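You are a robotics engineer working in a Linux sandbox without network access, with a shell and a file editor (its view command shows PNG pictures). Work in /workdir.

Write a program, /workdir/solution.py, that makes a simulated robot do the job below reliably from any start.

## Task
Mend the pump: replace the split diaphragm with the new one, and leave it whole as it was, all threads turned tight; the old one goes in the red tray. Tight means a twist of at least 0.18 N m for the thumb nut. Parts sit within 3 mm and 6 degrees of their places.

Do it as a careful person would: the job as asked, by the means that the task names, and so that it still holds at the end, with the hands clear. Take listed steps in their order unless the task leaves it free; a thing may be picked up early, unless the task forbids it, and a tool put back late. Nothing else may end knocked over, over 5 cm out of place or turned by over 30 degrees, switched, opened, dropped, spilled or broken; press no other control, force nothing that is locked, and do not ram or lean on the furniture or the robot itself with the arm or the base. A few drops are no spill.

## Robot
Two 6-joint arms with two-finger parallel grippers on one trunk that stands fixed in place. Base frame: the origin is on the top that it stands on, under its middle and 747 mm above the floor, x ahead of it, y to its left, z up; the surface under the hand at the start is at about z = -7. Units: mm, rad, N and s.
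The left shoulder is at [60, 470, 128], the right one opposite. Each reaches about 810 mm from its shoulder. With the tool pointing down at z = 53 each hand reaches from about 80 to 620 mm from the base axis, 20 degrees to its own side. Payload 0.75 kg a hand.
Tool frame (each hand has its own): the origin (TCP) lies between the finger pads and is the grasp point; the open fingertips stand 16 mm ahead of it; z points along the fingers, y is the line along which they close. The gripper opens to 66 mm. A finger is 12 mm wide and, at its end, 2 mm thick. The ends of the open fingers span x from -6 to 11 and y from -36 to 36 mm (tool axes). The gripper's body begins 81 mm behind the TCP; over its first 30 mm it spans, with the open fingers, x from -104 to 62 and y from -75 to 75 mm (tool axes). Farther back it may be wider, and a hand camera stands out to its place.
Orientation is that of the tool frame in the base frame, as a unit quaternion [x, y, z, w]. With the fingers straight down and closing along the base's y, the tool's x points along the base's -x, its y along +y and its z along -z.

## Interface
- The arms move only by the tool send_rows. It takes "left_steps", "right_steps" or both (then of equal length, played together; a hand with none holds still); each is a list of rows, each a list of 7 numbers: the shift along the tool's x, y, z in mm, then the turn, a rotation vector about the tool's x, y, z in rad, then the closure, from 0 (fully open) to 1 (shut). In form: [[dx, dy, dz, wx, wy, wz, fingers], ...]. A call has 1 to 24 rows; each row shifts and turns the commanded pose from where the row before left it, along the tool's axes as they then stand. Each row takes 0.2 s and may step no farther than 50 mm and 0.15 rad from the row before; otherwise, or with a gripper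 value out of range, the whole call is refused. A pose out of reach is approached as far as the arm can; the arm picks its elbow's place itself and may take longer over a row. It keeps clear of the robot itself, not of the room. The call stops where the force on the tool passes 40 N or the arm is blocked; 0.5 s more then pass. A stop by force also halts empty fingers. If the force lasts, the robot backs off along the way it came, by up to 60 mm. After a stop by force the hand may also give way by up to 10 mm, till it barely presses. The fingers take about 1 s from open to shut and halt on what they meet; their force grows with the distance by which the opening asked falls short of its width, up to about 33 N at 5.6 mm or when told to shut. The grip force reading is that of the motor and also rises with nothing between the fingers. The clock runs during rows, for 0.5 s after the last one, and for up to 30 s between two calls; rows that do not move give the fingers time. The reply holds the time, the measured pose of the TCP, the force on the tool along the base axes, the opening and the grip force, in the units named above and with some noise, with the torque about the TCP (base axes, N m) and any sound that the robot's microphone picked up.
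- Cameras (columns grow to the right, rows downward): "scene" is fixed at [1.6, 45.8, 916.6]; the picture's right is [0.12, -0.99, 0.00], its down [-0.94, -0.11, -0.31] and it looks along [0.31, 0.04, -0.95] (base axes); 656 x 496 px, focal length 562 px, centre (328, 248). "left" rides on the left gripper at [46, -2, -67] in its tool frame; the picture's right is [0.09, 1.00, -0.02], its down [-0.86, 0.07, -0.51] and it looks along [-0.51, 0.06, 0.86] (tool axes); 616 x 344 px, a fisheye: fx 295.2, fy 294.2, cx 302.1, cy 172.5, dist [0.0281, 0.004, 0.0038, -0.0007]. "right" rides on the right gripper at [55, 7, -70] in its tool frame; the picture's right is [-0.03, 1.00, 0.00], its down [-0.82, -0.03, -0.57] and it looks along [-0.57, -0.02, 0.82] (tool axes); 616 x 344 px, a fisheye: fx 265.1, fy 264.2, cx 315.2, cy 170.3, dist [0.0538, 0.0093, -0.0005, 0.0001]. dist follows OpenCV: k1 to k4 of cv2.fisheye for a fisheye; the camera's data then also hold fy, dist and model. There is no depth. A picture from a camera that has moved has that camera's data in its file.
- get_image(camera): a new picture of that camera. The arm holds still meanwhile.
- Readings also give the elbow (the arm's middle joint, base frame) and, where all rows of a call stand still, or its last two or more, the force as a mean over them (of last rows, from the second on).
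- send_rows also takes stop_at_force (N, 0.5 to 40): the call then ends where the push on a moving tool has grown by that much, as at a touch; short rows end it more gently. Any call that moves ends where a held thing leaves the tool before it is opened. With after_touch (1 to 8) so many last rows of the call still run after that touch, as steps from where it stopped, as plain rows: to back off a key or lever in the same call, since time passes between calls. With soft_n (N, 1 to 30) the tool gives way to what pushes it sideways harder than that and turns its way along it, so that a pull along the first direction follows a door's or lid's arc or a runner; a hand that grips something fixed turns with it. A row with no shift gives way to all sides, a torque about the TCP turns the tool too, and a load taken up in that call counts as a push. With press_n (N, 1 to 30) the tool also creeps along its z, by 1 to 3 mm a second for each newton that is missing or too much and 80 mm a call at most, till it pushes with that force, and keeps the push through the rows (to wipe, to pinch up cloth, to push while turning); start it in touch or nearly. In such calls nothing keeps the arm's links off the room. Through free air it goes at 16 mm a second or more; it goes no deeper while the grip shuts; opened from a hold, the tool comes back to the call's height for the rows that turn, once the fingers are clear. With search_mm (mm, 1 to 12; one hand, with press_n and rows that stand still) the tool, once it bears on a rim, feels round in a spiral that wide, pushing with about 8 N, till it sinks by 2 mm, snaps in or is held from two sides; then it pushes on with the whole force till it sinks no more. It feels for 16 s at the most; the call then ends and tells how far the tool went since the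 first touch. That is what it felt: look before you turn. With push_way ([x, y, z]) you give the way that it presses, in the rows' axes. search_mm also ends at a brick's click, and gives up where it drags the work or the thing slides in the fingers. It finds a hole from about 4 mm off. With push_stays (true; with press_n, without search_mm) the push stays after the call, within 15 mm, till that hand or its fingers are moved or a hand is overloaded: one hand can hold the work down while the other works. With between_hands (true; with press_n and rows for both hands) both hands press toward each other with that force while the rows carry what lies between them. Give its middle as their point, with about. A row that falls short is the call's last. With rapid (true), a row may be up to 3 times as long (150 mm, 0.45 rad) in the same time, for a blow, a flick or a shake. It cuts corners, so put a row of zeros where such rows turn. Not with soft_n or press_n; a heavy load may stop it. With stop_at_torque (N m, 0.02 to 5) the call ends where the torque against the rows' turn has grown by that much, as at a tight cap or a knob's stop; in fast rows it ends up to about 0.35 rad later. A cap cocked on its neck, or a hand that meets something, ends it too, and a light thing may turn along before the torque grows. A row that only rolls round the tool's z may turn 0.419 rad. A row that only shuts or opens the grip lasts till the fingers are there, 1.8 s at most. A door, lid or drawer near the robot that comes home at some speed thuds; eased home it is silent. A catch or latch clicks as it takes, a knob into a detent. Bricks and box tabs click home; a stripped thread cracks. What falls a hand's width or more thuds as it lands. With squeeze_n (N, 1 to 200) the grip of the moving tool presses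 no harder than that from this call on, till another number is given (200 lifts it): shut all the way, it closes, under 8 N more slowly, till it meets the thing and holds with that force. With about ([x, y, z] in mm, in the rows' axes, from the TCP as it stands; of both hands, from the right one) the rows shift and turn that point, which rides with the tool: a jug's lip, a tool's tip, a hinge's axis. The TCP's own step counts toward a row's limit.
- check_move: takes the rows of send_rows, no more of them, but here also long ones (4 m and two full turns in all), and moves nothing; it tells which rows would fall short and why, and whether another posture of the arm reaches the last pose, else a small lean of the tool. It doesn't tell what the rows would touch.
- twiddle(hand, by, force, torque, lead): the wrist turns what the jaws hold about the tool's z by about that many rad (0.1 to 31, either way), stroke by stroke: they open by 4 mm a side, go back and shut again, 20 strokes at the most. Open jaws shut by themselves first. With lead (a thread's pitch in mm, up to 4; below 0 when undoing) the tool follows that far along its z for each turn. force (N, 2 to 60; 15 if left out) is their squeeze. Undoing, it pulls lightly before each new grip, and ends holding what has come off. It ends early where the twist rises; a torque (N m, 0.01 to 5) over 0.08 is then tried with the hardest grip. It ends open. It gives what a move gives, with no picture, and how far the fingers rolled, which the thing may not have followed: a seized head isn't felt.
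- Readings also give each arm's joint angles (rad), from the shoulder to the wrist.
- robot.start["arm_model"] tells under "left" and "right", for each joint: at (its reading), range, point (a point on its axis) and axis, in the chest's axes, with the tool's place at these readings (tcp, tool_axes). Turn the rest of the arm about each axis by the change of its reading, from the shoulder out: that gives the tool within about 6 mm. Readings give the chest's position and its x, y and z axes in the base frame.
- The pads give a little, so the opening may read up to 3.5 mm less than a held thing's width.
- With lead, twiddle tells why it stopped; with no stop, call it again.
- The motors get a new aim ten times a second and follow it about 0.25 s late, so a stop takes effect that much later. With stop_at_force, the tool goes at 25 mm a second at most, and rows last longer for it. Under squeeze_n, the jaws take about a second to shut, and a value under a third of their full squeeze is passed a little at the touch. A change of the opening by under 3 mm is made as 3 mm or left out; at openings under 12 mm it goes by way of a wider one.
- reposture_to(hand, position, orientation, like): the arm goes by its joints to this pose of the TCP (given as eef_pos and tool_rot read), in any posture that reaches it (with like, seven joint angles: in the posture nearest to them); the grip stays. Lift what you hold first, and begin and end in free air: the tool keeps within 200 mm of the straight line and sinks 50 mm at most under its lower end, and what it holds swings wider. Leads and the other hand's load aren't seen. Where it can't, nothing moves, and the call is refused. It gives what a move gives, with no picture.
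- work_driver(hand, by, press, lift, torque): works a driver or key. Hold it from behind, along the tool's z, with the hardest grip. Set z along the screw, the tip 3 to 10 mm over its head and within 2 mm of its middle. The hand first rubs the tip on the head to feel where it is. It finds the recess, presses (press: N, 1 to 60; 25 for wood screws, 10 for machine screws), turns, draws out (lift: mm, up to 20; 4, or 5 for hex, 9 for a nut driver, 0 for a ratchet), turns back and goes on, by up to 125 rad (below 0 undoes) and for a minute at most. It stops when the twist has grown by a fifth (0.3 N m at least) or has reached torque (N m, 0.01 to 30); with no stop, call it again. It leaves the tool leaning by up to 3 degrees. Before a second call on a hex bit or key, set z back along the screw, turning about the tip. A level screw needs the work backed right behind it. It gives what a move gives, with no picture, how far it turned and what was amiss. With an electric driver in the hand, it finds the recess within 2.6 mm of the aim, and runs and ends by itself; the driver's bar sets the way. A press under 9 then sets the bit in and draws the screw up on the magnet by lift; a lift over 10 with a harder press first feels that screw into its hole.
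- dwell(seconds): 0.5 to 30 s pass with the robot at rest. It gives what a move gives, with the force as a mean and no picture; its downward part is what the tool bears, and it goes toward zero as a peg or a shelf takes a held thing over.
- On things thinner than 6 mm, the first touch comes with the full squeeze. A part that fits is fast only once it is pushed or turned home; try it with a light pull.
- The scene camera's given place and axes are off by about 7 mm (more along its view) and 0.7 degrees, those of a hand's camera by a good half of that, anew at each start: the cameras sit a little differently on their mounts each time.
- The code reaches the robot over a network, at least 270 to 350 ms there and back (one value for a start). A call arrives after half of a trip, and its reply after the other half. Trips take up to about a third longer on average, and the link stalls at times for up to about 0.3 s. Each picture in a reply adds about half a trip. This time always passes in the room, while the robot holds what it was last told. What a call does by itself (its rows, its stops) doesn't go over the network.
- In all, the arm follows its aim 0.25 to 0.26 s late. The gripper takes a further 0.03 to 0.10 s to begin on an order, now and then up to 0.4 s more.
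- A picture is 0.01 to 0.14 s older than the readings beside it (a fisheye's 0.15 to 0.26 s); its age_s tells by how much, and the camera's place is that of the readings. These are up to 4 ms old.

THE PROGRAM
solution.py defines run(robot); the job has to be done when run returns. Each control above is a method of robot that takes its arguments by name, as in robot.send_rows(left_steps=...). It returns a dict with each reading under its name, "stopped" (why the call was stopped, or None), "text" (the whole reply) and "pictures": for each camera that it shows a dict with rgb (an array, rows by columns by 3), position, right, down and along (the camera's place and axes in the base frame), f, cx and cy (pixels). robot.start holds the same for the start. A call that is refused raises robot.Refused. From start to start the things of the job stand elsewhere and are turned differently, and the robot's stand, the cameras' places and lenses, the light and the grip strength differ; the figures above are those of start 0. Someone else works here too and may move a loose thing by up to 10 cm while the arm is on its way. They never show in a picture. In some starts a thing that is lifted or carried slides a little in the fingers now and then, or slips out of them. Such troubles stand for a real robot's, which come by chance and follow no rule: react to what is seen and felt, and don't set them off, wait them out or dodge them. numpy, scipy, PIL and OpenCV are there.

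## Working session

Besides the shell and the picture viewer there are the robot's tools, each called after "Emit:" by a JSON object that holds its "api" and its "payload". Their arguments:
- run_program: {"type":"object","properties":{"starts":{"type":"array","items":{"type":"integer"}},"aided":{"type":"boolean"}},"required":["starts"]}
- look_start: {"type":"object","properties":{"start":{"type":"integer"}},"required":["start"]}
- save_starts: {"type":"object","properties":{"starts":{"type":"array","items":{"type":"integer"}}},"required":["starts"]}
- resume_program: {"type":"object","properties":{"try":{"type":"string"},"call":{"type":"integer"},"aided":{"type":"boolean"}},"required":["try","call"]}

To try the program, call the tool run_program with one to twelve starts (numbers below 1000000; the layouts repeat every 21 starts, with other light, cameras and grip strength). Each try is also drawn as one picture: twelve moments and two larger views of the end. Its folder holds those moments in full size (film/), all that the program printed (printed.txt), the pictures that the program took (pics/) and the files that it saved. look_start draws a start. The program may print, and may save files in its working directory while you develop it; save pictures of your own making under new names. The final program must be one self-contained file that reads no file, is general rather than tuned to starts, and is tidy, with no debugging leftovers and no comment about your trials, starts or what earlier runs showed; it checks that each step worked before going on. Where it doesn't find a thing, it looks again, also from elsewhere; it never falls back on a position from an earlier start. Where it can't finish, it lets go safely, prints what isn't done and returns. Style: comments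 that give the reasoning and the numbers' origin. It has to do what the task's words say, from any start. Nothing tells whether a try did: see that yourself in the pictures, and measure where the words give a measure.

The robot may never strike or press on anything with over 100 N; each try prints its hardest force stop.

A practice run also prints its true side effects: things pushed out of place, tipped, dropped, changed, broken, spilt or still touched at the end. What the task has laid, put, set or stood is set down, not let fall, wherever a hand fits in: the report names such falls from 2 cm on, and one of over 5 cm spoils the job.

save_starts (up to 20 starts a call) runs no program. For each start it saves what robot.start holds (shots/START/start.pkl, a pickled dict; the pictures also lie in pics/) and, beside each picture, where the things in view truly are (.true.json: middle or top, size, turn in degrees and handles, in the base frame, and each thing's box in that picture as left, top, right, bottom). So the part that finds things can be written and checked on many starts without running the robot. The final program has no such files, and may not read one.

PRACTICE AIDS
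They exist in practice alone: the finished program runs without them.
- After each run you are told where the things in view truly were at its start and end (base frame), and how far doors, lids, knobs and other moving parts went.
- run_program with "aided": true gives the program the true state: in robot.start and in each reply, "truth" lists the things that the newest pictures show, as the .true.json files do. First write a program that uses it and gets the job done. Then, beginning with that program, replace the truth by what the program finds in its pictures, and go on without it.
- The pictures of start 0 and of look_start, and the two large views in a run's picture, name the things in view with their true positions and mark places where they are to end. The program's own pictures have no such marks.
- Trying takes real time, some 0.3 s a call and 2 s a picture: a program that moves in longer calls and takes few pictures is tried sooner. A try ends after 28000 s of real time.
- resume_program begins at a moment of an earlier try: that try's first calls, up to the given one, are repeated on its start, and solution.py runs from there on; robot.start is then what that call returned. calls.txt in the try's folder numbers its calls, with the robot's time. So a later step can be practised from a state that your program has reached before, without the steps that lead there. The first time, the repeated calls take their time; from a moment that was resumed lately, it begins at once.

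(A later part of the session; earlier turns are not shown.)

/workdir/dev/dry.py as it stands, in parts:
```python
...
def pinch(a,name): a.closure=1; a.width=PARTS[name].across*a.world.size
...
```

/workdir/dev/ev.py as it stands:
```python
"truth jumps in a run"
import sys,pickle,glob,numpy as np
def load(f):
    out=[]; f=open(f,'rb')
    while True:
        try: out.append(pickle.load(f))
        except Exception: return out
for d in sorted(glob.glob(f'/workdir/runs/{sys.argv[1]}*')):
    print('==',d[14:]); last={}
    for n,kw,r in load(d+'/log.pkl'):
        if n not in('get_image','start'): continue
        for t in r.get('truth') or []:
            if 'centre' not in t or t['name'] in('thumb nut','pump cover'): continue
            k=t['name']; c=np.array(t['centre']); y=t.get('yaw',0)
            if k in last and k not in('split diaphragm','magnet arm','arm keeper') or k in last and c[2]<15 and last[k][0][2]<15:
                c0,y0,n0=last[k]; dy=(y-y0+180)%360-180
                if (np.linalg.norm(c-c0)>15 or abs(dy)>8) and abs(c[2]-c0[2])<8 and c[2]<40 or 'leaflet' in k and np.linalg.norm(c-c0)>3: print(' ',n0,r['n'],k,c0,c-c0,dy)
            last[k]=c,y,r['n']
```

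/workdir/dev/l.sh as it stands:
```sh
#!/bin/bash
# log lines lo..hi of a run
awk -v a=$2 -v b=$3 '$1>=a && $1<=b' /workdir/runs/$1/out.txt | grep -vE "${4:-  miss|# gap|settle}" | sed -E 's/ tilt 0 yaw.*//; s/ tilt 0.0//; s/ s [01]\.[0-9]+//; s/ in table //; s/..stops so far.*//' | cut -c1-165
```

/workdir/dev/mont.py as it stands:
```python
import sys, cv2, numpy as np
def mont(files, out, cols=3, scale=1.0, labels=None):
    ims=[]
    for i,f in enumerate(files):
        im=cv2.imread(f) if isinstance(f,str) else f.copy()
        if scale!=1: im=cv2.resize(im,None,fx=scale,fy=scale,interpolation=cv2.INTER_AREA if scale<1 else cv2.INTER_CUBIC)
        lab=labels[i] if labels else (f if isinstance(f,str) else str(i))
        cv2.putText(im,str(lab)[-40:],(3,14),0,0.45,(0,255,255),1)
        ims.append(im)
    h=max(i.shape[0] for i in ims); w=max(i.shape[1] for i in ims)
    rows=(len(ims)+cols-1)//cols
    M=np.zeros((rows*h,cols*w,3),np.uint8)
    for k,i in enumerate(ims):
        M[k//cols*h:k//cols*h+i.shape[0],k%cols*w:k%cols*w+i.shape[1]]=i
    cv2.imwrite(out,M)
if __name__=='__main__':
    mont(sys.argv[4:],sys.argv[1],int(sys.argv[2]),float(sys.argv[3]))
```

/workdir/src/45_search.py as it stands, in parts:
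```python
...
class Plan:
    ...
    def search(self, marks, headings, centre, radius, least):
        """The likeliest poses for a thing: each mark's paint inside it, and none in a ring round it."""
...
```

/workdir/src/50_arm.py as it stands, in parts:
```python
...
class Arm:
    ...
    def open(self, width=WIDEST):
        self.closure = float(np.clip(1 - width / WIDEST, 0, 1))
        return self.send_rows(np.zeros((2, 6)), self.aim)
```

```bash
cd /workdir && bash dev/l.sh 045_start8 280 352 "  miss|# gap|settle|see "; echo; bash dev/l.sh 045_start3 335 350
```

```text
280 596.4s l open<strokes 2 [295.8 111.2  70.9] F [-0.5  2.   1.4] Mz -0.02 w 39.7 hold 18.5  
281 599.6s l roll<strokes 11 [295.  111.4  70.9] F [-3.3  2.6  1.8] Mz -0.06 w 39.7 hold 19.2  
282 # search 0.36 [269.9 174.4] -67.36
282 # search 0.31 [297.9 180.4] -91.36
282 # search 0.28 [245.9 158.4] -43.36
282 # spin 29.4 4.2 5.77
283 603.2s l open<pinch 2 [295.4 111.4  70.8] F [-3.5  7.2  0.4] Mz -0.01 w 21.7 hold 18.5  
284 606.2s l roll<unscrew 11 [295.5 111.9  71.2] F [-2.8  5.1  5.7] Mz -0.09 w 21.4 hold 19.6  
285 607.7s l open<strokes 2 [295.7 111.5  71.2] F [0.6 0.2 2.1] Mz -0.04 w 39.4 hold 19.9  
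286 610.9s l roll<strokes 11 [296.  111.5  71.1] F [ 1.1 -1.4  2.9] Mz 0.0 w 39.4 hold 19.2  
287 # search 0.36 [273.9 176.4] -71.46
287 # search 0.29 [249.9 162.4] -47.46
287 # search 0.29 [301.9 180.4] -95.46
287 # spin 33.6 4.2 6.2
288 614.3s l open<pinch 2 [295.7 111.8  71. ] F [-0.4  0.9  4.9] Mz 0.0 w 21.4 hold 19.1  
289 617.4s l roll<unscrew 11 [295.6 111.5  71.4] F [-2.   3.2  6.9] Mz 0.01 w 21.4 hold 19.7  
290 619.9s l move<lift 8 [292.9 112.4  77. ] F [ 2.7 -4.4 -8.4] Mz 0.07 w 21.7 hold 19.4  
291 621.8s l move<lift 5 [295.4 111.3  72.1] F [ 2.3 -4.  -0.9] Mz -0.07 w 21.4 hold 18.2  
291 # FAILED the far nut does not come up with the fingers
292 623.3s l open<free_hands 2 [296.  110.2  72.1] F [ 3.2 -5.  -0.9] Mz 0.0 w 37.5 hold 18.5  
293 625.8s l move<back_off 8 [294.2 109.  131.6] F [ 0.2 -0.1 -5.3] Mz -0.02 w 37.5 hold 19.1  
294 627.7s r press<back_off 5 [179.2 136.   65.7] F [-0.2  2.7 -0.5] Mz -0.1 w 0.0   
295 630.1s r move<back_off 8 [151.3 118.5 116.8] F [ 1.  -1.4 -3.3] Mz 0.09 w 0.0   
295 # team far nut left 60.32 27.97 4.71 0.0 0.55 [-52.1 -11.2  56.8]
295 # team far nut left 60.32 27.97 4.71 0.0 0.55 [-52.1 -11.2  56.8]
296 638.5s l go<rest 24 [261.2 581.5 226.4] F [3.2 2.3 0.7] Mz 0.03 w 37.5   
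297 639.7s r open<reach_for 2 [150.8 118.6 117.1] F [ 0.9 -0.3 -2.6] Mz 0.11 w 0.0   
298 641.4s r go<reach_for 3 [145.2 116.9 141.8] F [ 0.1  3.5 -1.9] Mz 0.09 w 0.0   
300 644.6s r move<reach_for 8 [167.6 130.8  92.3] F [-0.9 -8.3 -1.6] Mz 0.02 w 0.0   
302 647.5s r move<reach_for 7 [178.8 135.3  70.6] F [  0.2 -13.   -2.5] Mz 0.1 w 0.0   
304 652.0s r move<hold_for 5 [179.1 136.8  64.9] F [-0.4  6.6  5.6] Mz -0.05 w 0.0   
305 653.9s r press<hold_for 5 [178.9 135.2  65.1] F [ 0.8 11.3 17.7] Mz 0.0 w 0.0   
306 655.1s l open<reach_for 2 [261.4 581.5 226.5] F [3.8 2.1 0.4] Mz 0.03 w 37.5 hold 18.1  
307 659.6s l go<reach_for 18 [291.5 110.3 136.6] F [-3.1  7.3 -3.4] Mz -0.01 w 37.5 hold 16.8  
309 662.3s l move<reach_for 6 [295.6 111.5  92.5] F [ 1.3 -1.8  2.5] Mz -0.01 w 37.5 hold 17.9  
311 665.1s l move<reach_for 6 [296. 113.  71.] F [ 3.3 -4.6  2.8] Mz -0.02 w 37.5 hold 18.7  
313 668.9s l open<strokes 2 [295.3 111.8  71.5] F [-2.4  3.4 -0.4] Mz 0.03 w 37.5 hold 19.1  
314 671.2s l roll<strokes 7 [295.7 111.6  71.6] F [ 2.5 -2.2  1.9] Mz 0.01 w 37.5 hold 18.4  
315 # spin 0.0 4.3 6.2
316 673.7s l open<pinch 2 [295.6 112.3  70.5] F [0.2 0.5 1. ] Mz 0.01 w 21.7 hold 19.4  
317 676.8s l roll<unscrew 11 [295.1 112.   70.6] F [ 1.3 -1.   2.4] Mz -0.09 w 21.7 hold 17.8  
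318 678.3s l open<strokes 2 [295.2 112.1  70.6] F [ 3.4 -2.8  1.3] Mz -0.07 w 39.7 hold 18.8  
319 681.6s l roll<strokes 11 [295.3 111.9  70.9] F [ 0.7 -1.4  0.7] Mz 0.03 w 39.7 hold 18.6  
320 # search 0.37 [270.4 175.4] -68.27
320 # search 0.3 [302.4 179.4] -96.27
320 # search 0.28 [246.4 159.4] -44.27
320 # spin 4.3 4.2 6.2
321 685.1s l open<pinch 2 [295.3 111.9  70.9] F [ 1.3 -0.4  1. ] Mz 0.0 w 21.7 hold 19.2  
322 688.2s l roll<unscrew 11 [295.3 112.   70.9] F [ 0.8 -0.7  2.1] Mz -0.04 w 21.7 hold 18.8  
323 691.3s l move<lift 8 [295.8 112.1  87.7] F [-0.2  0.   0.5] Mz 0.02 w 0.0 hold -0.1 stopped in row 8 (left hand): the held thing left the tool; the commanded pos
323 # FAILED the left arm was stopped: stopped in row 8 (left hand): the held thing left the tool; the commanded pose is now the measured one
324 693.8s l move<back_off 8 [295.4 113.  148.7] F [ 2.9 -4.4 -0.7] Mz 0.01 w 0.0   
325 696.3s r move<back_off 8 [153.1 117.8 122.8] F [ 0.6 14.5  0.9] Mz 0.04 w 0.0   
325 # team far nut left 58.75 28.05 4.45 0.0 0.55 [-52.1 -11.2  56.8]
325 # team far nut left 58.75 28.05 4.45 0.0 0.55 [-52.1 -11.2  56.8]
326 704.5s l go<rest 24 [259.4 580.6 226.8] F [4.2 2.2 2.7] Mz 0.02 w 0.0   
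327 705.8s r open<reach_for 2 [153.  117.8 122.8] F [ 0.9 10.7  0.7] Mz 0.09 w 0.0   
328 707.4s r go<reach_for 3 [147.1 118.  130.9] F [ 0.1 -0.3 -1.3] Mz 0.08 w 0.0   
330 710.6s r move<reach_for 7 [166.2 128.1  96.6] F [-0.5 -3.2  1.4] Mz -0.08 w 0.0   
332 713.7s r move<reach_for 8 [178.4 136.4  75.4] F [-0.7 -9.8 -0.9] Mz -0.03 w 0.0   
334 718.4s r move<hold_for 6 [179.4 134.   65.4] F [  0.9 -15.9   0.5] Mz 0.07 w 0.0   
335 720.2s r press<hold_for 5 [179.2 132.8  65.2] F [ 1.  15.1 20.6] Mz -0.06 w 0.0   
336 722.2s l open<reach_for 2 [258.9 580.4 227. ] F [3.3 0.8 0.8] Mz 0.05 w 39.1 hold 20.3  
337 726.7s l go<reach_for 18 [296.4 112.3 138. ] F [-2.7  4.  -2.3] Mz 0.02 w 39.1 hold 20.6  
339 729.4s l move<reach_for 6 [295.4 111.8  92.1] F [ 1.  -2.7  3. ] Mz -0.01 w 39.1 hold 18.7  
341 732.1s l move<reach_for 6 [295.7 112.6  72.3] F [-1.9  3.5 -0.2] Mz 0.0 w 39.1 hold 20.1  
342 733.4s l open<strokes 2 [295.7 112.6  72.3] F [-2.5  2.9  0.1] Mz 0.02 w 39.1 hold 20.5  
343 735.6s l roll<strokes 7 [295.6 113.4  71.8] F [-0.7  0.2  0.8] Mz -0.03 w 39.1 hold 20.1  
345 # spin 0.0 4.3 6.2
346 740.4s l open<pinch 2 [296.1 112.   72.9] F [ 1.1 -1.9  5.6] Mz -0.02 w 21.7 hold 19.5  
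347 743.0s l roll<unscrew 11 [285.1 110.2  73.6] F [-0.4 -0.1 -1.2] Mz -0.02 w 0.0 hold 1.4 stopped in row 6 (left hand): the held thing left the tool; the commanded
347 # FAILED the left arm was stopped: stopped in row 6 (left hand): the held thing left the tool; the commanded pose is now the measured one
348 745.5s l move<back_off 8 [284.4 110.9 134.9] F [-0.7 -0.4 -2.5] Mz 0.02 w 0.0   
349 748.0s r move<back_off 8 [157.9 112.9 121.2] F [ 0.7 13.1  0.6] Mz 0.01 w 0.0   
349 # team far nut left 60.32 27.98 4.71 0.0 0.55 [-52.1 -11.2  56.8]
349 # team far nut left 60.32 27.98 4.71 0.0 0.55 [-52.1 -11.2  56.8]
350 754.8s l go<rest 17 [259.5 581.3 225.8] F [6.9 3.4 2.4] Mz 0.02 w 0.0   
351 756.1s r open<reach_for 2 [157.9 112.9 121.2] F [ 0.8 14.9  0.7] Mz 0.01 w 0.0   
352 757.7s r go<reach_for 3 [145.4 116.1 141.4] F [-0.2  9.2  2.8] Mz -0.13 w 0.0   

335    see pump 0.68 |u| 0.9 at [282.6  72.6  -4. ] yaw -161.3 | err [-1.   4.4  1.4]
335    see pump 0.68 |u| 0.8 at [282.6  72.6  -4. ] yaw -161.3 | err [-1.1  4.4  1.4]
335 # search 0.27 [283.1  68.3] -161.44
335    see pump 0.69 |u| 1.3 at [282.6  72.4  -4. ] yaw -161.3 | err [-1.1  4.2  1.4]
335 # search 0.23 [275.1  92.3] -133.44
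335    see pump 0.31 |u| 3.3 at [275.1  92.3  -3.9] yaw -133.4 | err [-10.   26.4   1.5]
336 718.9s r move<reach_for 6 [279.3  61.   57.9] F [-2.8 -8.1 -0.8] Mz -0.03 w 21.0 hold 20.3  
337    see pump 0.72 |u| 1.8 at [282.6  72.6  -4.2] yaw -161.4 | err [-1.   4.4  1.2]
338 721.4s r move<reach_for 6 [285.7  70.8  44.4] F [-4.5 -7.6  3.5] Mz -0.1 w 21.3 hold 18.9  
342 730.4s r open<pinch 2 [289.3  73.8  45.9] F [0.9 0.8 6.9] Mz -0.04 w 4.5 hold 19.0  
343 732.7s r move<lift 7 [288.8  71.6  49.5] F [ 0.3  2.4 -5.8] Mz 0.04 w 4.5 hold 15.7  ['heard: pop']
344 734.3s r move<lift 4 [289.7  74.8  51.3] F [0.2 1.2 4.4] Mz -0.06 w 4.5 hold 17.5  
344 # FAILED the old diaphragm does not come up with the fingers
345 736.1s r open<free_hands 2 [290.2  74.8  51.5] F [-1.3 -3.6 -0.8] Mz 0.04 w 20.3 hold 17.6  
346 738.6s r move<back_off 8 [267.   50.2 102.7] F [ 0.1 -0.5 -3.5] Mz 0.07 w 20.3 hold 17.0  
347 740.4s l press<back_off 5 [314.6 101.2  18.6] F [ 0.1 -0.5  0.6] Mz 0.03 w 0.0   
348 742.8s l move<back_off 8 [338.2 137.2  59.5] F [ 0.5 -0.2 -2.3] Mz 0.14 w 0.0   
348 # team old diaphragm right 36.16 25.49 0 0.55 0.8 [-31.1 -11.3  11.3]
348 # team old diaphragm right 36.16 25.49 0 0.55 0.8 [-31.1 -11.3  11.3]
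349 759.5s r go<rest 24 [ 373.  -495.3  227.8] F [ 8.  -0.2  2.4] Mz 0.01 w 20.3   
350 761.5s r go<rest 6 [ 262.9 -582.5  225.1] F [ 5.7 -2.9  1.6] Mz -0.02 w 20.3   
```

```bash
cd /workdir && grep -m2 "out of reach" runs/045_start22/out.txt | cut -c1-900; grep -A1 -E "^39[02] .*(go|move)<" runs/045_start22/out.txt | grep miss; bash dev/l.sh 045_start8 324 395 "  miss|# gap|settle|search" | cut -c1-150; python3 dev/ev.py 045 | head -80
```

```text
392 897.2s l move<reach_for 6 [204.7 472.5  49.4] F [-1.4  0.7  5.3] Mz 0.04 w 21.7   ["left hand out of reach, approached as far as the arm can: row 4 (row 4: the arm would meet the robot's body; short by 8.0 mm and 0.0 rad)"]
394 899.0s l move<reach_for 7 [205.  472.6  49.4] F [-0.8  0.8  5.4] Mz 0.02 w 21.7   ["left hand out of reach, approached as far as the arm can: row 1 (row 1: the arm would meet the robot's body; short by 6.0 mm and 0.017 rad)"]
390       miss [-6.5 -3.6 -5.7] dq [-24.6 -11.1  26.3  35.9  -6.1 -33.6] bias [ 11.8  21.    4.9 -16.7  -9.5  17. ] q [-0.07, -0.64, 2.6, 0.01, 1.21, 0.44]
392       miss [-3.6 -3.2  6.1] dq [-10.3 -30.5  -6.3  27.4  42.  -28.6] bias [ 18.   39.3   8.7 -34.2 -29.5  35.2] q [-0.06, -0.54, 2.69, -0.0, 1.02, 0.44]
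324 693.8s l move<back_off 8 [295.4 113.  148.7] F [ 2.9 -4.4 -0.7] Mz 0.01 w 0.0   
325 696.3s r move<back_off 8 [153.1 117.8 122.8] F [ 0.6 14.5  0.9] Mz 0.04 w 0.0   
325 # team far nut left 58.75 28.05 4.45 0.0 0.55 [-52.1 -11.2  56.8]
325 # team far nut left 58.75 28.05 4.45 0.0 0.55 [-52.1 -11.2  56.8]
326 704.5s l go<rest 24 [259.4 580.6 226.8] F [4.2 2.2 2.7] Mz 0.02 w 0.0   
327 705.8s r open<reach_for 2 [153.  117.8 122.8] F [ 0.9 10.7  0.7] Mz 0.09 w 0.0   
328 707.4s r go<reach_for 3 [147.1 118.  130.9] F [ 0.1 -0.3 -1.3] Mz 0.08 w 0.0   
329    see far nut 0.97 |u| 0.7 at [296.1 111.8  53.4] yaw -20.2 in pump [68.   0.  67.2] | err [ 5.1 -3.2 -1.5]
329    see cover 0.96 |u| 1.6 at [236.  131.9   2.1] yaw -18.6 in pump [ 0.  0. 12.] | err [ 4.  -4.1 -0.9]
330 710.6s r move<reach_for 7 [166.2 128.1  96.6] F [-0.5 -3.2  1.4] Mz -0.08 w 0.0   
331    see far nut nan |u| 0.0 at [296.  111.8  53.4] yaw -18.6 in pump [68.   0.  67.2] | err [ 5.  -3.2 -1.5]
331    see cover 0.97 |u| 1.4 at [236.1 131.7   2.1] yaw -18.6 in pump [ 0.  0. 12.] | err [ 4.1 -4.3 -0.9]
332 713.7s r move<reach_for 8 [178.4 136.4  75.4] F [-0.7 -9.8 -0.9] Mz -0.03 w 0.0   
334 718.4s r move<hold_for 6 [179.4 134.   65.4] F [  0.9 -15.9   0.5] Mz 0.07 w 0.0   
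335 720.2s r press<hold_for 5 [179.2 132.8  65.2] F [ 1.  15.1 20.6] Mz -0.06 w 0.0   
336 722.2s l open<reach_for 2 [258.9 580.4 227. ] F [3.3 0.8 0.8] Mz 0.05 w 39.1 hold 20.3  
337 726.7s l go<reach_for 18 [296.4 112.3 138. ] F [-2.7  4.  -2.3] Mz 0.02 w 39.1 hold 20.6  
338    see far nut 0.76 |u| 0.4 at [295.6 111.5  53.5] yaw -18.7 in pump [68.   0.  67.2] | err [ 4.6 -3.5 -2.5] tilt 1 yaw 26.0
338    see cover 0.95 |u| 2.1 at [236.  132.3   2.2] yaw -19.2 in pump [ 0.  0. 12.] | err [ 5.  -3.7 -0.8] tilt 1 yaw -18.0
339 729.4s l move<reach_for 6 [295.4 111.8  92.1] F [ 1.  -2.7  3. ] Mz -0.01 w 39.1 hold 18.7  
340    see far nut 0.76 |u| 0.5 at [295.7 111.5  53.5] yaw -19.2 in pump [68.   0.  67.2] | err [ 4.7 -3.5 -2.4] tilt 1 yaw 26.0
340    see cover 0.97 |u| 1.5 at [236.  132.4   2.2] yaw -19.3 in pump [ 0.  0. 12.] | err [ 5.  -3.6 -0.8] tilt 1 yaw -18.0
341 732.1s l move<reach_for 6 [295.7 112.6  72.3] F [-1.9  3.5 -0.2] Mz 0.0 w 39.1 hold 20.1  
342 733.4s l open<strokes 2 [295.7 112.6  72.3] F [-2.5  2.9  0.1] Mz 0.02 w 39.1 hold 20.5  
343 735.6s l roll<strokes 7 [295.6 113.4  71.8] F [-0.7  0.2  0.8] Mz -0.03 w 39.1 hold 20.1  
344    see far nut 0.82 |u| 0.9 at [295.7 111.6  54.6] yaw -19.3 in pump [67.9  0.  68.2] | err [ 4.7 -3.4 -1.4]
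344    see cover 0.59 |u| 0.9 at [236.1 132.4   2.2] yaw -19.2 in pump [ 0.  0. 12.] | err [ 5.1 -3.6 -0.8]
345 # spin 0.0 4.3 6.2
346 740.4s l open<pinch 2 [296.1 112.   72.9] F [ 1.1 -1.9  5.6] Mz -0.02 w 21.7 hold 19.5  
347 743.0s l roll<unscrew 11 [285.1 110.2  73.6] F [-0.4 -0.1 -1.2] Mz -0.02 w 0.0 hold 1.4 stopped in row 6 (left hand): the held thing left the tool
347 # FAILED the left arm was stopped: stopped in row 6 (left hand): the held thing left the tool; the commanded pose is now the measured one
348 745.5s l move<back_off 8 [284.4 110.9 134.9] F [-0.7 -0.4 -2.5] Mz 0.02 w 0.0   
349 748.0s r move<back_off 8 [157.9 112.9 121.2] F [ 0.7 13.1  0.6] Mz 0.01 w 0.0   
349 # team far nut left 60.32 27.98 4.71 0.0 0.55 [-52.1 -11.2  56.8]
349 # team far nut left 60.32 27.98 4.71 0.0 0.55 [-52.1 -11.2  56.8]
350 754.8s l go<rest 17 [259.5 581.3 225.8] F [6.9 3.4 2.4] Mz 0.02 w 0.0   
351 756.1s r open<reach_for 2 [157.9 112.9 121.2] F [ 0.8 14.9  0.7] Mz 0.01 w 0.0   
352 757.7s r go<reach_for 3 [145.4 116.1 141.4] F [-0.2  9.2  2.8] Mz -0.13 w 0.0   
353    see far nut 0.95 |u| 6.7 at [298.1 101.1  53.4] yaw -21.4 in pump [68.   0.  67.2] | err [ 4.1 -2.9 -1.5]
353    see cover 0.91 |u| 2.8 at [238.2 125.5   2. ] yaw -22.8 in pump [ 0.  0. 12.] | err [ 3.2 -3.5 -1. ]
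354 761.1s r move<reach_for 8 [169.6 128.1  95.3] F [0.1 4.1 1.6] Mz -0.12 w 0.0   
355    see far nut nan |u| 0.0 at [296.6 101.   53.4] yaw -22.8 in pump [68.   0.  67.2] | err [ 2.6 -3.  -1.5]
355    see cover 0.95 |u| 2.0 at [238.6 125.2   2.2] yaw -22.8 in pump [ 0.  0. 12.] | err [ 3.6 -3.8 -0.8]
356 764.0s r move<reach_for 7 [180.3 132.4  67.7] F [-0.2  9.1  1.7] Mz -0.13 w 0.0   
357 766.0s r move<hold_for 5 [181.4 132.2  65.8] F [ -0.7 -10.7   1.7] Mz 0.12 w 0.0   
358 767.9s r press<hold_for 5 [181.3 130.6  65.3] F [ 1.4 15.8 18.9] Mz 0.04 w 0.0   
359 769.7s l open<reach_for 2 [259.7 581.2 225.8] F [3.1 2.8 1.3] Mz 0.03 w 39.1 hold 19.2  
360 774.3s l go<reach_for 18 [293.4  99.6 136.7] F [-1.8  3.7 -1.4] Mz -0.03 w 39.1 hold 19.5  
361    see far nut 0.80 |u| 1.3 at [298.7 100.3  53.6] yaw -22.7 in pump [68.   0.  67.2] | err [ 4.7 -3.7 -1.4]
361    see cover 0.84 |u| 2.9 at [240.4 125.4   2.2] yaw -23.4 in pump [ 0.  0. 12.] | err [ 4.4 -3.6 -0.8]
362 776.9s l move<reach_for 6 [299.  100.6  92.2] F [ 2.1 -3.7  2.2] Mz -0.01 w 39.1 hold 19.0  
363    see far nut 0.86 |u| 0.8 at [298.5 100.4  53.5] yaw -23.4 in pump [68.   0.  67.2] | err [ 4.5 -3.6 -1.4]
363    see cover 0.89 |u| 2.4 at [240.3 125.5   2.2] yaw -23.3 in pump [ 0.  0. 12.] | err [ 4.3 -3.5 -0.8]
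364 779.6s l move<reach_for 6 [299.2 101.2  71.3] F [ 1.3 -1.2  0.8] Mz -0.04 w 39.1 hold 18.7  
365 780.9s l open<strokes 2 [299.2 101.2  71.3] F [ 0.2 -0.7  0.8] Mz -0.03 w 39.1 hold 18.2  
366 783.2s l roll<strokes 7 [299.4 102.3  70.4] F [ 1.  -1.3  1. ] Mz 0.01 w 39.1 hold 18.8  
367    see far nut 0.85 |u| 1.1 at [298.7 100.6  54.4] yaw -23.3 in pump [68.1  0.2 68.1] | err [ 4.7 -3.4 -0.5]
367    see cover 0.65 |u| 0.9 at [240.3 125.6   2.2] yaw -23.3 in pump [ 0.  0. 12.] | err [ 4.3 -3.4 -0.8]
368 # spin 0.0 4.3 6.2
369 787.8s l open<pinch 2 [299.3 100.8  72.6] F [ 2.5 -1.6  6.7] Mz 0.0 w 21.4 hold 18.8  
370 791.0s l roll<unscrew 11 [298.7  99.9  72.9] F [ 3.4 -5.6  7. ] Mz -0.03 w 21.4 hold 17.8  
371 792.5s l open<strokes 2 [298.7 100.1  72.7] F [ 1.2 -1.9  0.1] Mz 0.04 w 39.4 hold 19.2  
372 795.8s l roll<strokes 11 [298.4 101.1  71.4] F [-1.   1.  -0.2] Mz 0.02 w 39.4 hold 19.7  
373    see far nut 0.92 |u| 1.0 at [298.6 100.8  54.7] yaw -23.2 in pump [68.   0.  68.4] | err [ 4.6 -3.2 -0.2]
373    see cover 0.58 |u| 0.8 at [240.1 125.2   2.2] yaw -22.8 in pump [ 0.  0. 12.] | err [ 4.1 -3.8 -0.8]
373 # spin 4.3 4.3 6.2
374 798.1s l open<pinch 2 [298.5 100.9  71.4] F [ 3.2 -2.6  3.6] Mz 0.0 w 21.7 hold 18.7  
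375 801.2s l roll<unscrew 11 [298.4 101.   71.5] F [-2.1  3.1  1.7] Mz -0.03 w 21.7 hold 18.8  
376 803.7s l move<lift 8 [297.6 101.2  87.2] F [-0.2  0.7 -3.7] Mz 0.01 w 21.7 hold 18.9  
377    see far nut 0.93 |u| 0.8 at [297.6 101.6  69.6] yaw 98.2 tilt 0.5 in left [ 0.2  0.1 17.3] | err [ 4.5 -3.4 -1.3]
377    see cover 0.53 |u| 0.5 at [240.2 126.    2.1] yaw -22.9 in pump [ 0.  0. 12.] | err [ 4.2 -3.  -0.9]
378 805.8s l move<draw_clear 3 [297.8 101.3  87.2] F [ 4.7 -8.  -1.4] Mz -0.05 w 21.7 hold 19.2  
379 807.7s r press<back_off 5 [181.2 129.8  65.6] F [ 0.4 -0.7 -1. ] Mz 0.1 w 0.0   
380 810.2s r move<back_off 8 [153.3 113.1 117.4] F [ 0.3 11.   0.3] Mz 0.01 w 0.0   
382 816.9s r go<go 24 [ 406.6 -423.6  218.6] F [9.1 2.8 1.5] Mz 0.08 w 0.0   
383 819.3s r go<go 8 [ 260.9 -586.8  215.6] F [ 4.9 -1.8  2.5] Mz -0.01 w 0.0   
384 825.0s l go<go 24 [134.2 109.9  92.8] F [ 2.4 -9.7  0.2] Mz 0.02 w 21.7   
385 829.1s l go<go 16 [ 56.3 141.5  90.8] F [ 0.3 -8.   0.7] Mz 0.0 w 21.7   
386    see far nut 1.00 |u| 0.3 at [ 56.7 141.3  73.2] yaw -74.5 tilt 1.2 in left [ 0.2  0.1 17.4] | err [ 4.6 -3.6 -2.7] tilt 1 yaw -25.0
386 # place [ 56. 144.  -9.] 0.0
387 832.6s l move<set_down 10 [ 58.2 142.4  14.3] F [-0.2 -0.4  0.4] Mz 0.02 w 21.7   
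388 834.5s l sink<touch_down 5 [ 59.3 143.2  11.1] F [-0.1  1.6  2.1] Mz -0.02 w 21.7   
389 836.4s l sink<touch_down 5 [ 60.5 143.9   8.5] F [0.  0.5 0.6] Mz -0.02 w 21.7   
390 838.3s l sink<touch_down 5 [ 61.4 144.3   7.4] F [-0.7  3.6  4.7] Mz 0.02 w 21.7   
390 # ground -0.98
391 840.1s l press<set_down 5 [ 61.4 144.7   7.2] F [-1.  -4.6 -0.9] Mz 0.06 w 21.7   
392 841.6s l open<set_down 2 [ 61.7 144.7   7.2] F [-1.5 -0.9 -3.5] Mz 0.02 w 38.8   
393 843.9s l move<back_off 7 [ 59.3 145.5  52.6] F [ 0.6 -4.6 -2.6] Mz 0.05 w 38.8   
394    see far nut 0.78 |u| 0.6 at [ 61.6 145.4  -9.3] yaw -74.4 | err [ 4.6 -3.6 -1.2]
394 ## STEP 4 take the cover off t 843.9 cpu 64
395 846.2s l open<reach_for 2 [ 59.4 145.3  52.6] F [ 0.7 -2.6 -3.1] Mz 0.01 w 65.7   
== 045_start22
== 045_start3
== 045_start4
== 045_start5
== 045_start8
== 045_start9
```

View /workdir/runs/045_start9/film.png

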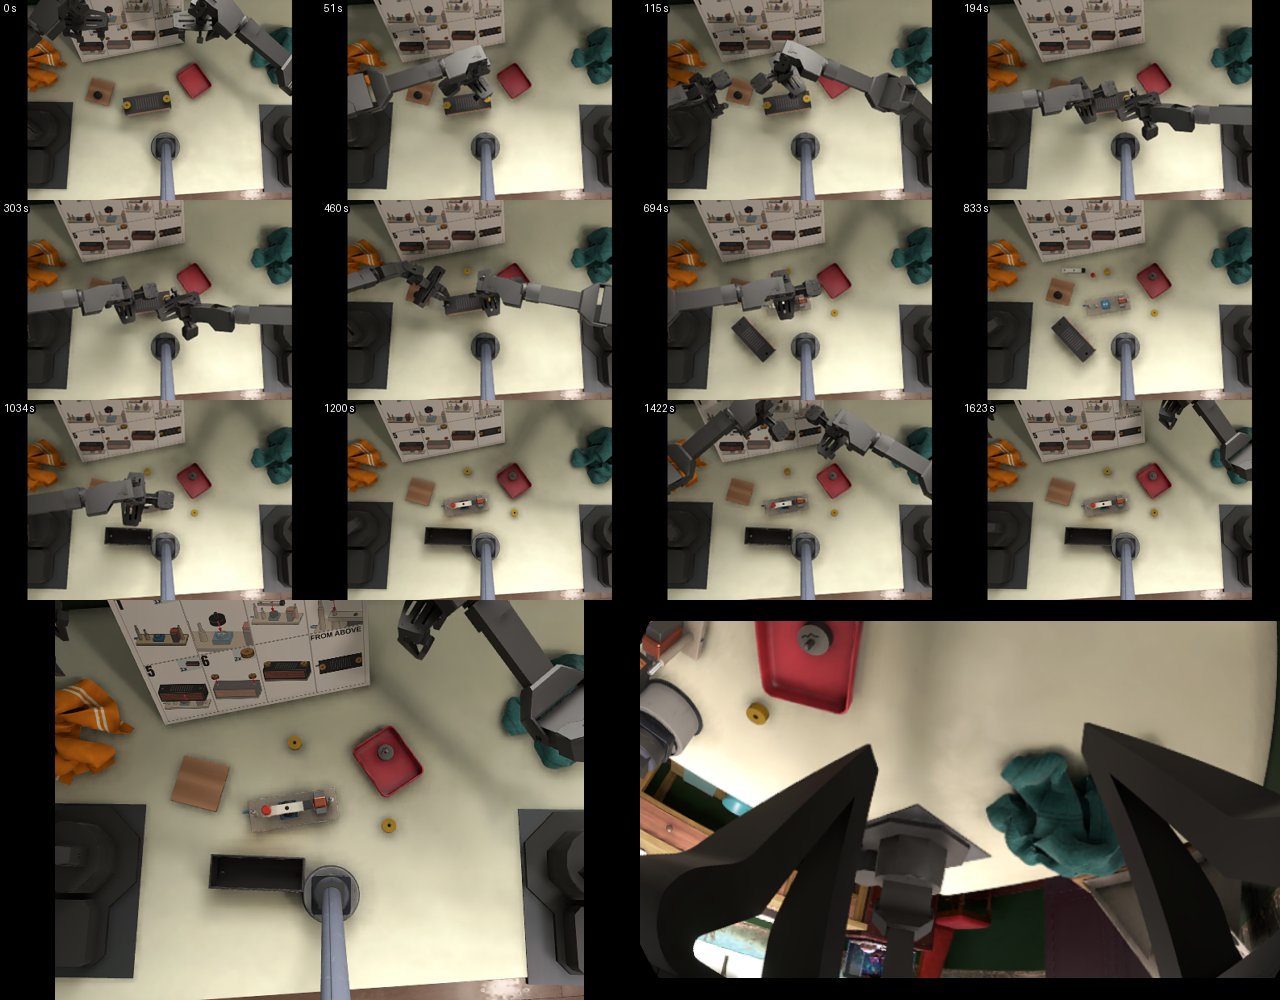

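```bash
cd /workdir && ls runs/045_start9/ov | awk '$1>"0460" && $1<"0510"' | tr '\n' ' '; grep "^471" runs/045_start9/out.txt | cut -c1-400; python3 dev/mont.py view/a.jpg 3 0.5 runs/045_start9/ov/{0467,0470,0484,0487,0489}.jpg $(ls runs/045_start9/ov/*.jpg | awk -F/ '$4>"0490" && $4<"0505"' | head -4)
```

```text
0461.jpg 0463.jpg 0467.jpg 0470.jpg 0475.jpg 0477.jpg 0479.jpg 0481.jpg 0484.jpg 0487.jpg 0489.jpg 0492.jpg 0495.jpg 0497.jpg 0499.jpg 0501.jpg 0503.jpg 0505.jpg 0507.jpg 0509.jpg 471 1006.4s l go<insert 20 [132.7  97.  154. ] F [-0.5  0.1 -0.8] Mz 0.01 w 0.0  stopped in row 16 (left hand): the held thing left the tool; the commanded pose is now the measured one ['stopped in row 16 (left hand): the held thing left the tool; the commanded pose is now the measured one']
471 # FAILED the cover slipped out of the fingers
```

View /workdir/view/a.jpg

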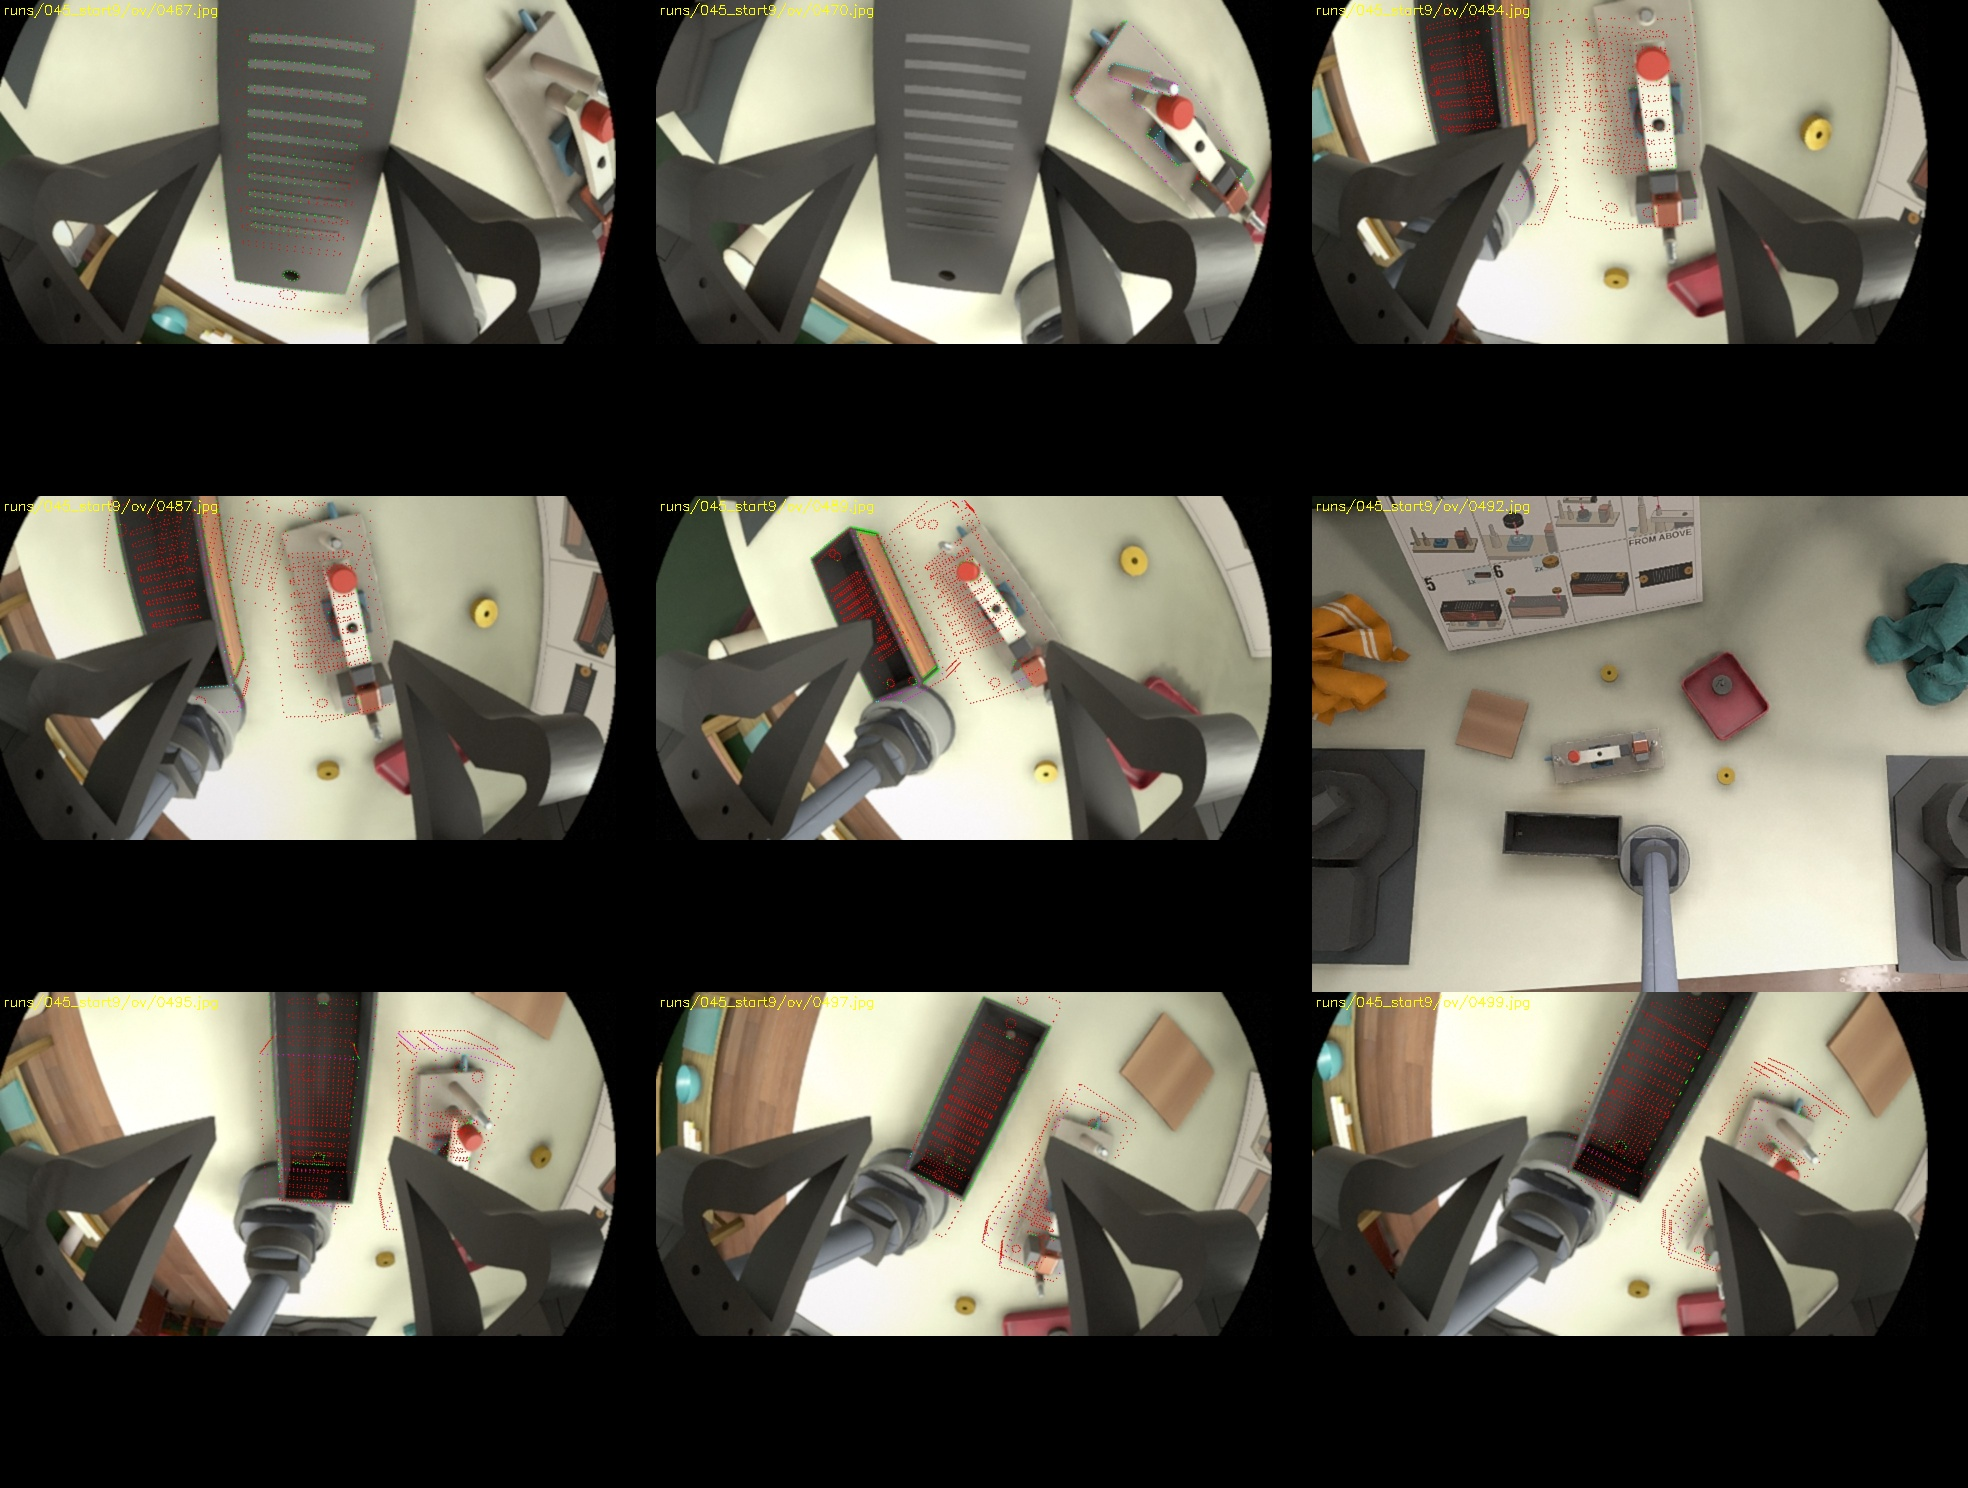

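```bash
cd /workdir && cat > dev/slides.py <<'E'
import sys,glob,re,numpy as np
for d in sorted(sum((glob.glob(f'/workdir/runs/{a}*') for a in sys.argv[1:]),[])):
    cur=None; out=[]; w=None
    def fl():
        if cur and cur[2]:
            v=np.array(list(cur[2].values())); dv=v-cur[3]
            if abs(dv).max()>1.6: out.append(f"   {cur[0]} w{cur[1]} n{list(cur[2])[0]} first {cur[3]} "+' '.join(f"({x[0]:.1f},{x[2]:.1f})" for x in dv))
    n=0
    for l in open(d+'/out.txt'):
        m=re.search(r'open<pinch.* w ([\d.]+)',l)
        if m: fl(); cur=None; w=m[1]
        m=re.match(r'(\d+) +see (.*?) ([\d.]+|nan) \|u.* in (left|right) \[(.*?)\]',l)
        if m:
            v=np.array(m[5].split(),float)
            if cur is None: cur=[m[2],w,{},v]; n+=1
            cur[2][m[1]]=v
        if 'left the tool' in l and 'FAILED' not in l: out.append('   LEFT '+l[:80])
    fl(); print(d[14:],n); print(*out,sep='\n') if out else 0
E
python3 dev/slides.py 04 039 038 037; grep -B3 -A6 "open<pinch.* w [56][0-9]\." runs/045_start9/out.txt | grep -v miss | cut -c1-170 | head -30
```

```text
037_start0 6
   far nut w21.8 n228 first [-0.1 -0.1 17.6] (-2.0,1.3) (-2.3,1.9)
037_start1 4
   near nut w23.2 n210 first [-0.1 -0.  19.2] (-1.6,1.8) (-2.2,2.2)
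   far nut w22.7 n285 first [-0.4  0.  19.5] (-1.4,1.4) (-1.9,1.9)
   cover w56.2 n309 first [ 2.2  0.  47.9] (0.0,-0.1) (0.1,3.0)
037_start17 6
   near nut w24.2 n150 first [-0.5 -0.  18.6] (-2.4,2.0) (-2.9,2.7)
   far nut w24.2 n228 first [-0.8  0.  18.6] (-2.1,1.8) (-2.9,2.8)
037_start9 6
   near nut w25.0 n157 first [ 1.   0.1 19.8] (-1.5,1.6) (-1.8,4.4)
   far nut w25.0 n233 first [ 0.2  0.  19.5] (-2.3,1.9) (-2.2,5.1)
   keeper w16.5 n296 first [ 1.1 -0.3 19.6] (0.5,-2.4) (-0.1,0.1)
038_start0 1
039_start0 5
   near nut w22.4 n517 first [ 0.4 -0.  19.5] (-1.6,1.9) (-1.6,2.0) (-1.7,2.0) (-1.7,2.0)
040_start0 1
   far nut w21.8 n600 first [-0.5 -0.1 19.4] (-2.8,2.7) (-2.9,2.6) (-3.0,2.7)
041_start0 1
042_start22 12
042_start3 5
   LEFT 293 623.3s r press<back_off 5 [250.9  67.3  55. ] F [1.1 6.  0.7] Mz -0.08 w 0.0
   keeper w14.3 n292 first [ 1.7 -0.  18.7] (-2.1,-0.8)
042_start4 6
042_start5 12
   lever w14.4 n458 first [ 2.1  0.  17.7] (0.0,0.0) (0.2,1.6) (0.2,1.6) (0.3,2.7) (0.4,2.6) (0.4,4.0)
   far nut w22.0 n652 first [ 0.5  0.1 18.8] (0.0,0.0) (0.3,2.6) (0.3,2.8) (0.2,2.9) (0.2,2.9) (0.2,2.9)
042_start7 4
   keeper w15.8 n323 first [ 3.5 -0.  19. ] (-0.1,-2.3) (0.0,-2.5)
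042_start8 12
   old diaphragm w4.0 n384 first [ 9.7 -0.  27. ] (-4.8,-2.2) (1.2,0.2)
   cover w53.3 n517 first [ 3.1  0.1 46.2] (0.0,0.0) (-0.1,2.2) (-0.1,2.2) (-0.1,2.2) (-0.1,2.2)
043_start4 0
043_start8 0
044_start3 4
   keeper w14.0 n310 first [-0.4 -0.  21.4] (-0.5,0.4) (-1.7,4.0)
044_start4 7
   near nut w24.8 n161 first [ 0.3  0.  18.5] (-0.3,6.7) (0.3,8.0)
044_start7 12
   far nut w22.0 n314 first [ 0.4 -0.1 19.7] (0.0,0.0) (0.2,2.8)
   lever w14.6 n485 first [ 1.9  0.1 18.4] (0.0,-0.1) (0.0,0.0) (0.5,1.5) (0.6,3.7) (0.7,3.7)
045_start22 6
   cover w56.0 n272 first [ 1.2 -0.  48.2] (-7.3,0.0) (0.2,0.2)
045_start3 12
   lever w14.3 n309 first [ 1.7 -0.1 17.7] (0.0,0.0) (-0.7,2.0)
045_start4 13
   new diaphragm w5.1 n388 first [ 2.2  0.1 29.6] (0.0,0.0) (0.0,-0.2) (0.1,2.9) (0.0,3.1)
045_start5 12
045_start8 12
   LEFT 323 691.3s l move<lift 8 [295.8 112.1  87.7] F [-0.2  0.   0.5] Mz 0.02 w 0.0 ho
   LEFT 347 743.0s l roll<unscrew 11 [285.1 110.2  73.6] F [-0.4 -0.1 -1.2] Mz -0.02 w 0
045_start9 10
   LEFT 471 1006.4s l go<insert 20 [132.7  97.  154. ] F [-0.5  0.1 -0.8] Mz 0.01 w 0.0 
   cover w61.0 n467 first [ 2.6 -0.  51.9] (0.2,13.0)
262 # gap [-1.1 -0.4 -0.5]
262 # gap [-1.1 -0.4 -0.5]
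263 570.7s l open<pinch 2 [158.7  67.   62.9] F [ 0.8 -3.1  2.7] Mz 0.0 w 61.0   
264 573.2s l move<lift 8 [158.6  68.3  76.5] F [ 0.3 -2.4 -4.5] Mz -0.01 w 61.0   
265    see cover 0.99 |u| 0.8 at [158.4  70.6  25. ] yaw -80.2 tilt 0.6 in left [ 1.8 -0.  51.8] s 1.064 | err [-3.5  2.3  1.3] tilt 0 yaw -80.0
266 576.8s l move<draw_clear 10 [158.8  69.3 136.4] F [-0.7  0.6 -5.1] Mz 0.02 w 61.0   
268 581.4s l go<set_down 14 [ 18.7 191.4 134. ] F [-0.1 -1.5  3.6] Mz -0.01 w 61.0   
--
464 992.8s l move<reach_for 6 [ 22.9 190.   50.8] F [-0.5  2.2  1.9] Mz 0.08 w 65.9   
464 # gap [-0.4  0.3 -0.7]
465 994.3s l open<pinch 2 [ 22.9 190.   50.8] F [ 0.  -1.7  3.9] Mz 0.03 w 61.0   
466 996.7s l move<lift 8 [ 23.1 191.8  64.8] F [-0.2  4.1 -6.2] Mz -0.01 w 61.0   
467    see cover 0.20 |u| 2.2 at [ 24.9 193.6  12.8] yaw -134.7 tilt 0.4 in left [ 2.6 -0.  51.9] s 1.065 | err [-3.   1.4 15.1] tilt 0 yaw -135.0
467    see cover 0.95 |u| 4.3 at [ 25.1 193.8  -0.3] yaw -134.6 tilt 0.4 in left [ 2.8  0.1 64.9] s 1.065 | err [-2.9  1.6  2. ] tilt 0 yaw -135.0
468 999.5s l move<draw_clear 6 [ 23.  193.2  86.5] F [-0.9 -3.1 -2.8] Mz 0.01 w 61.0   
```

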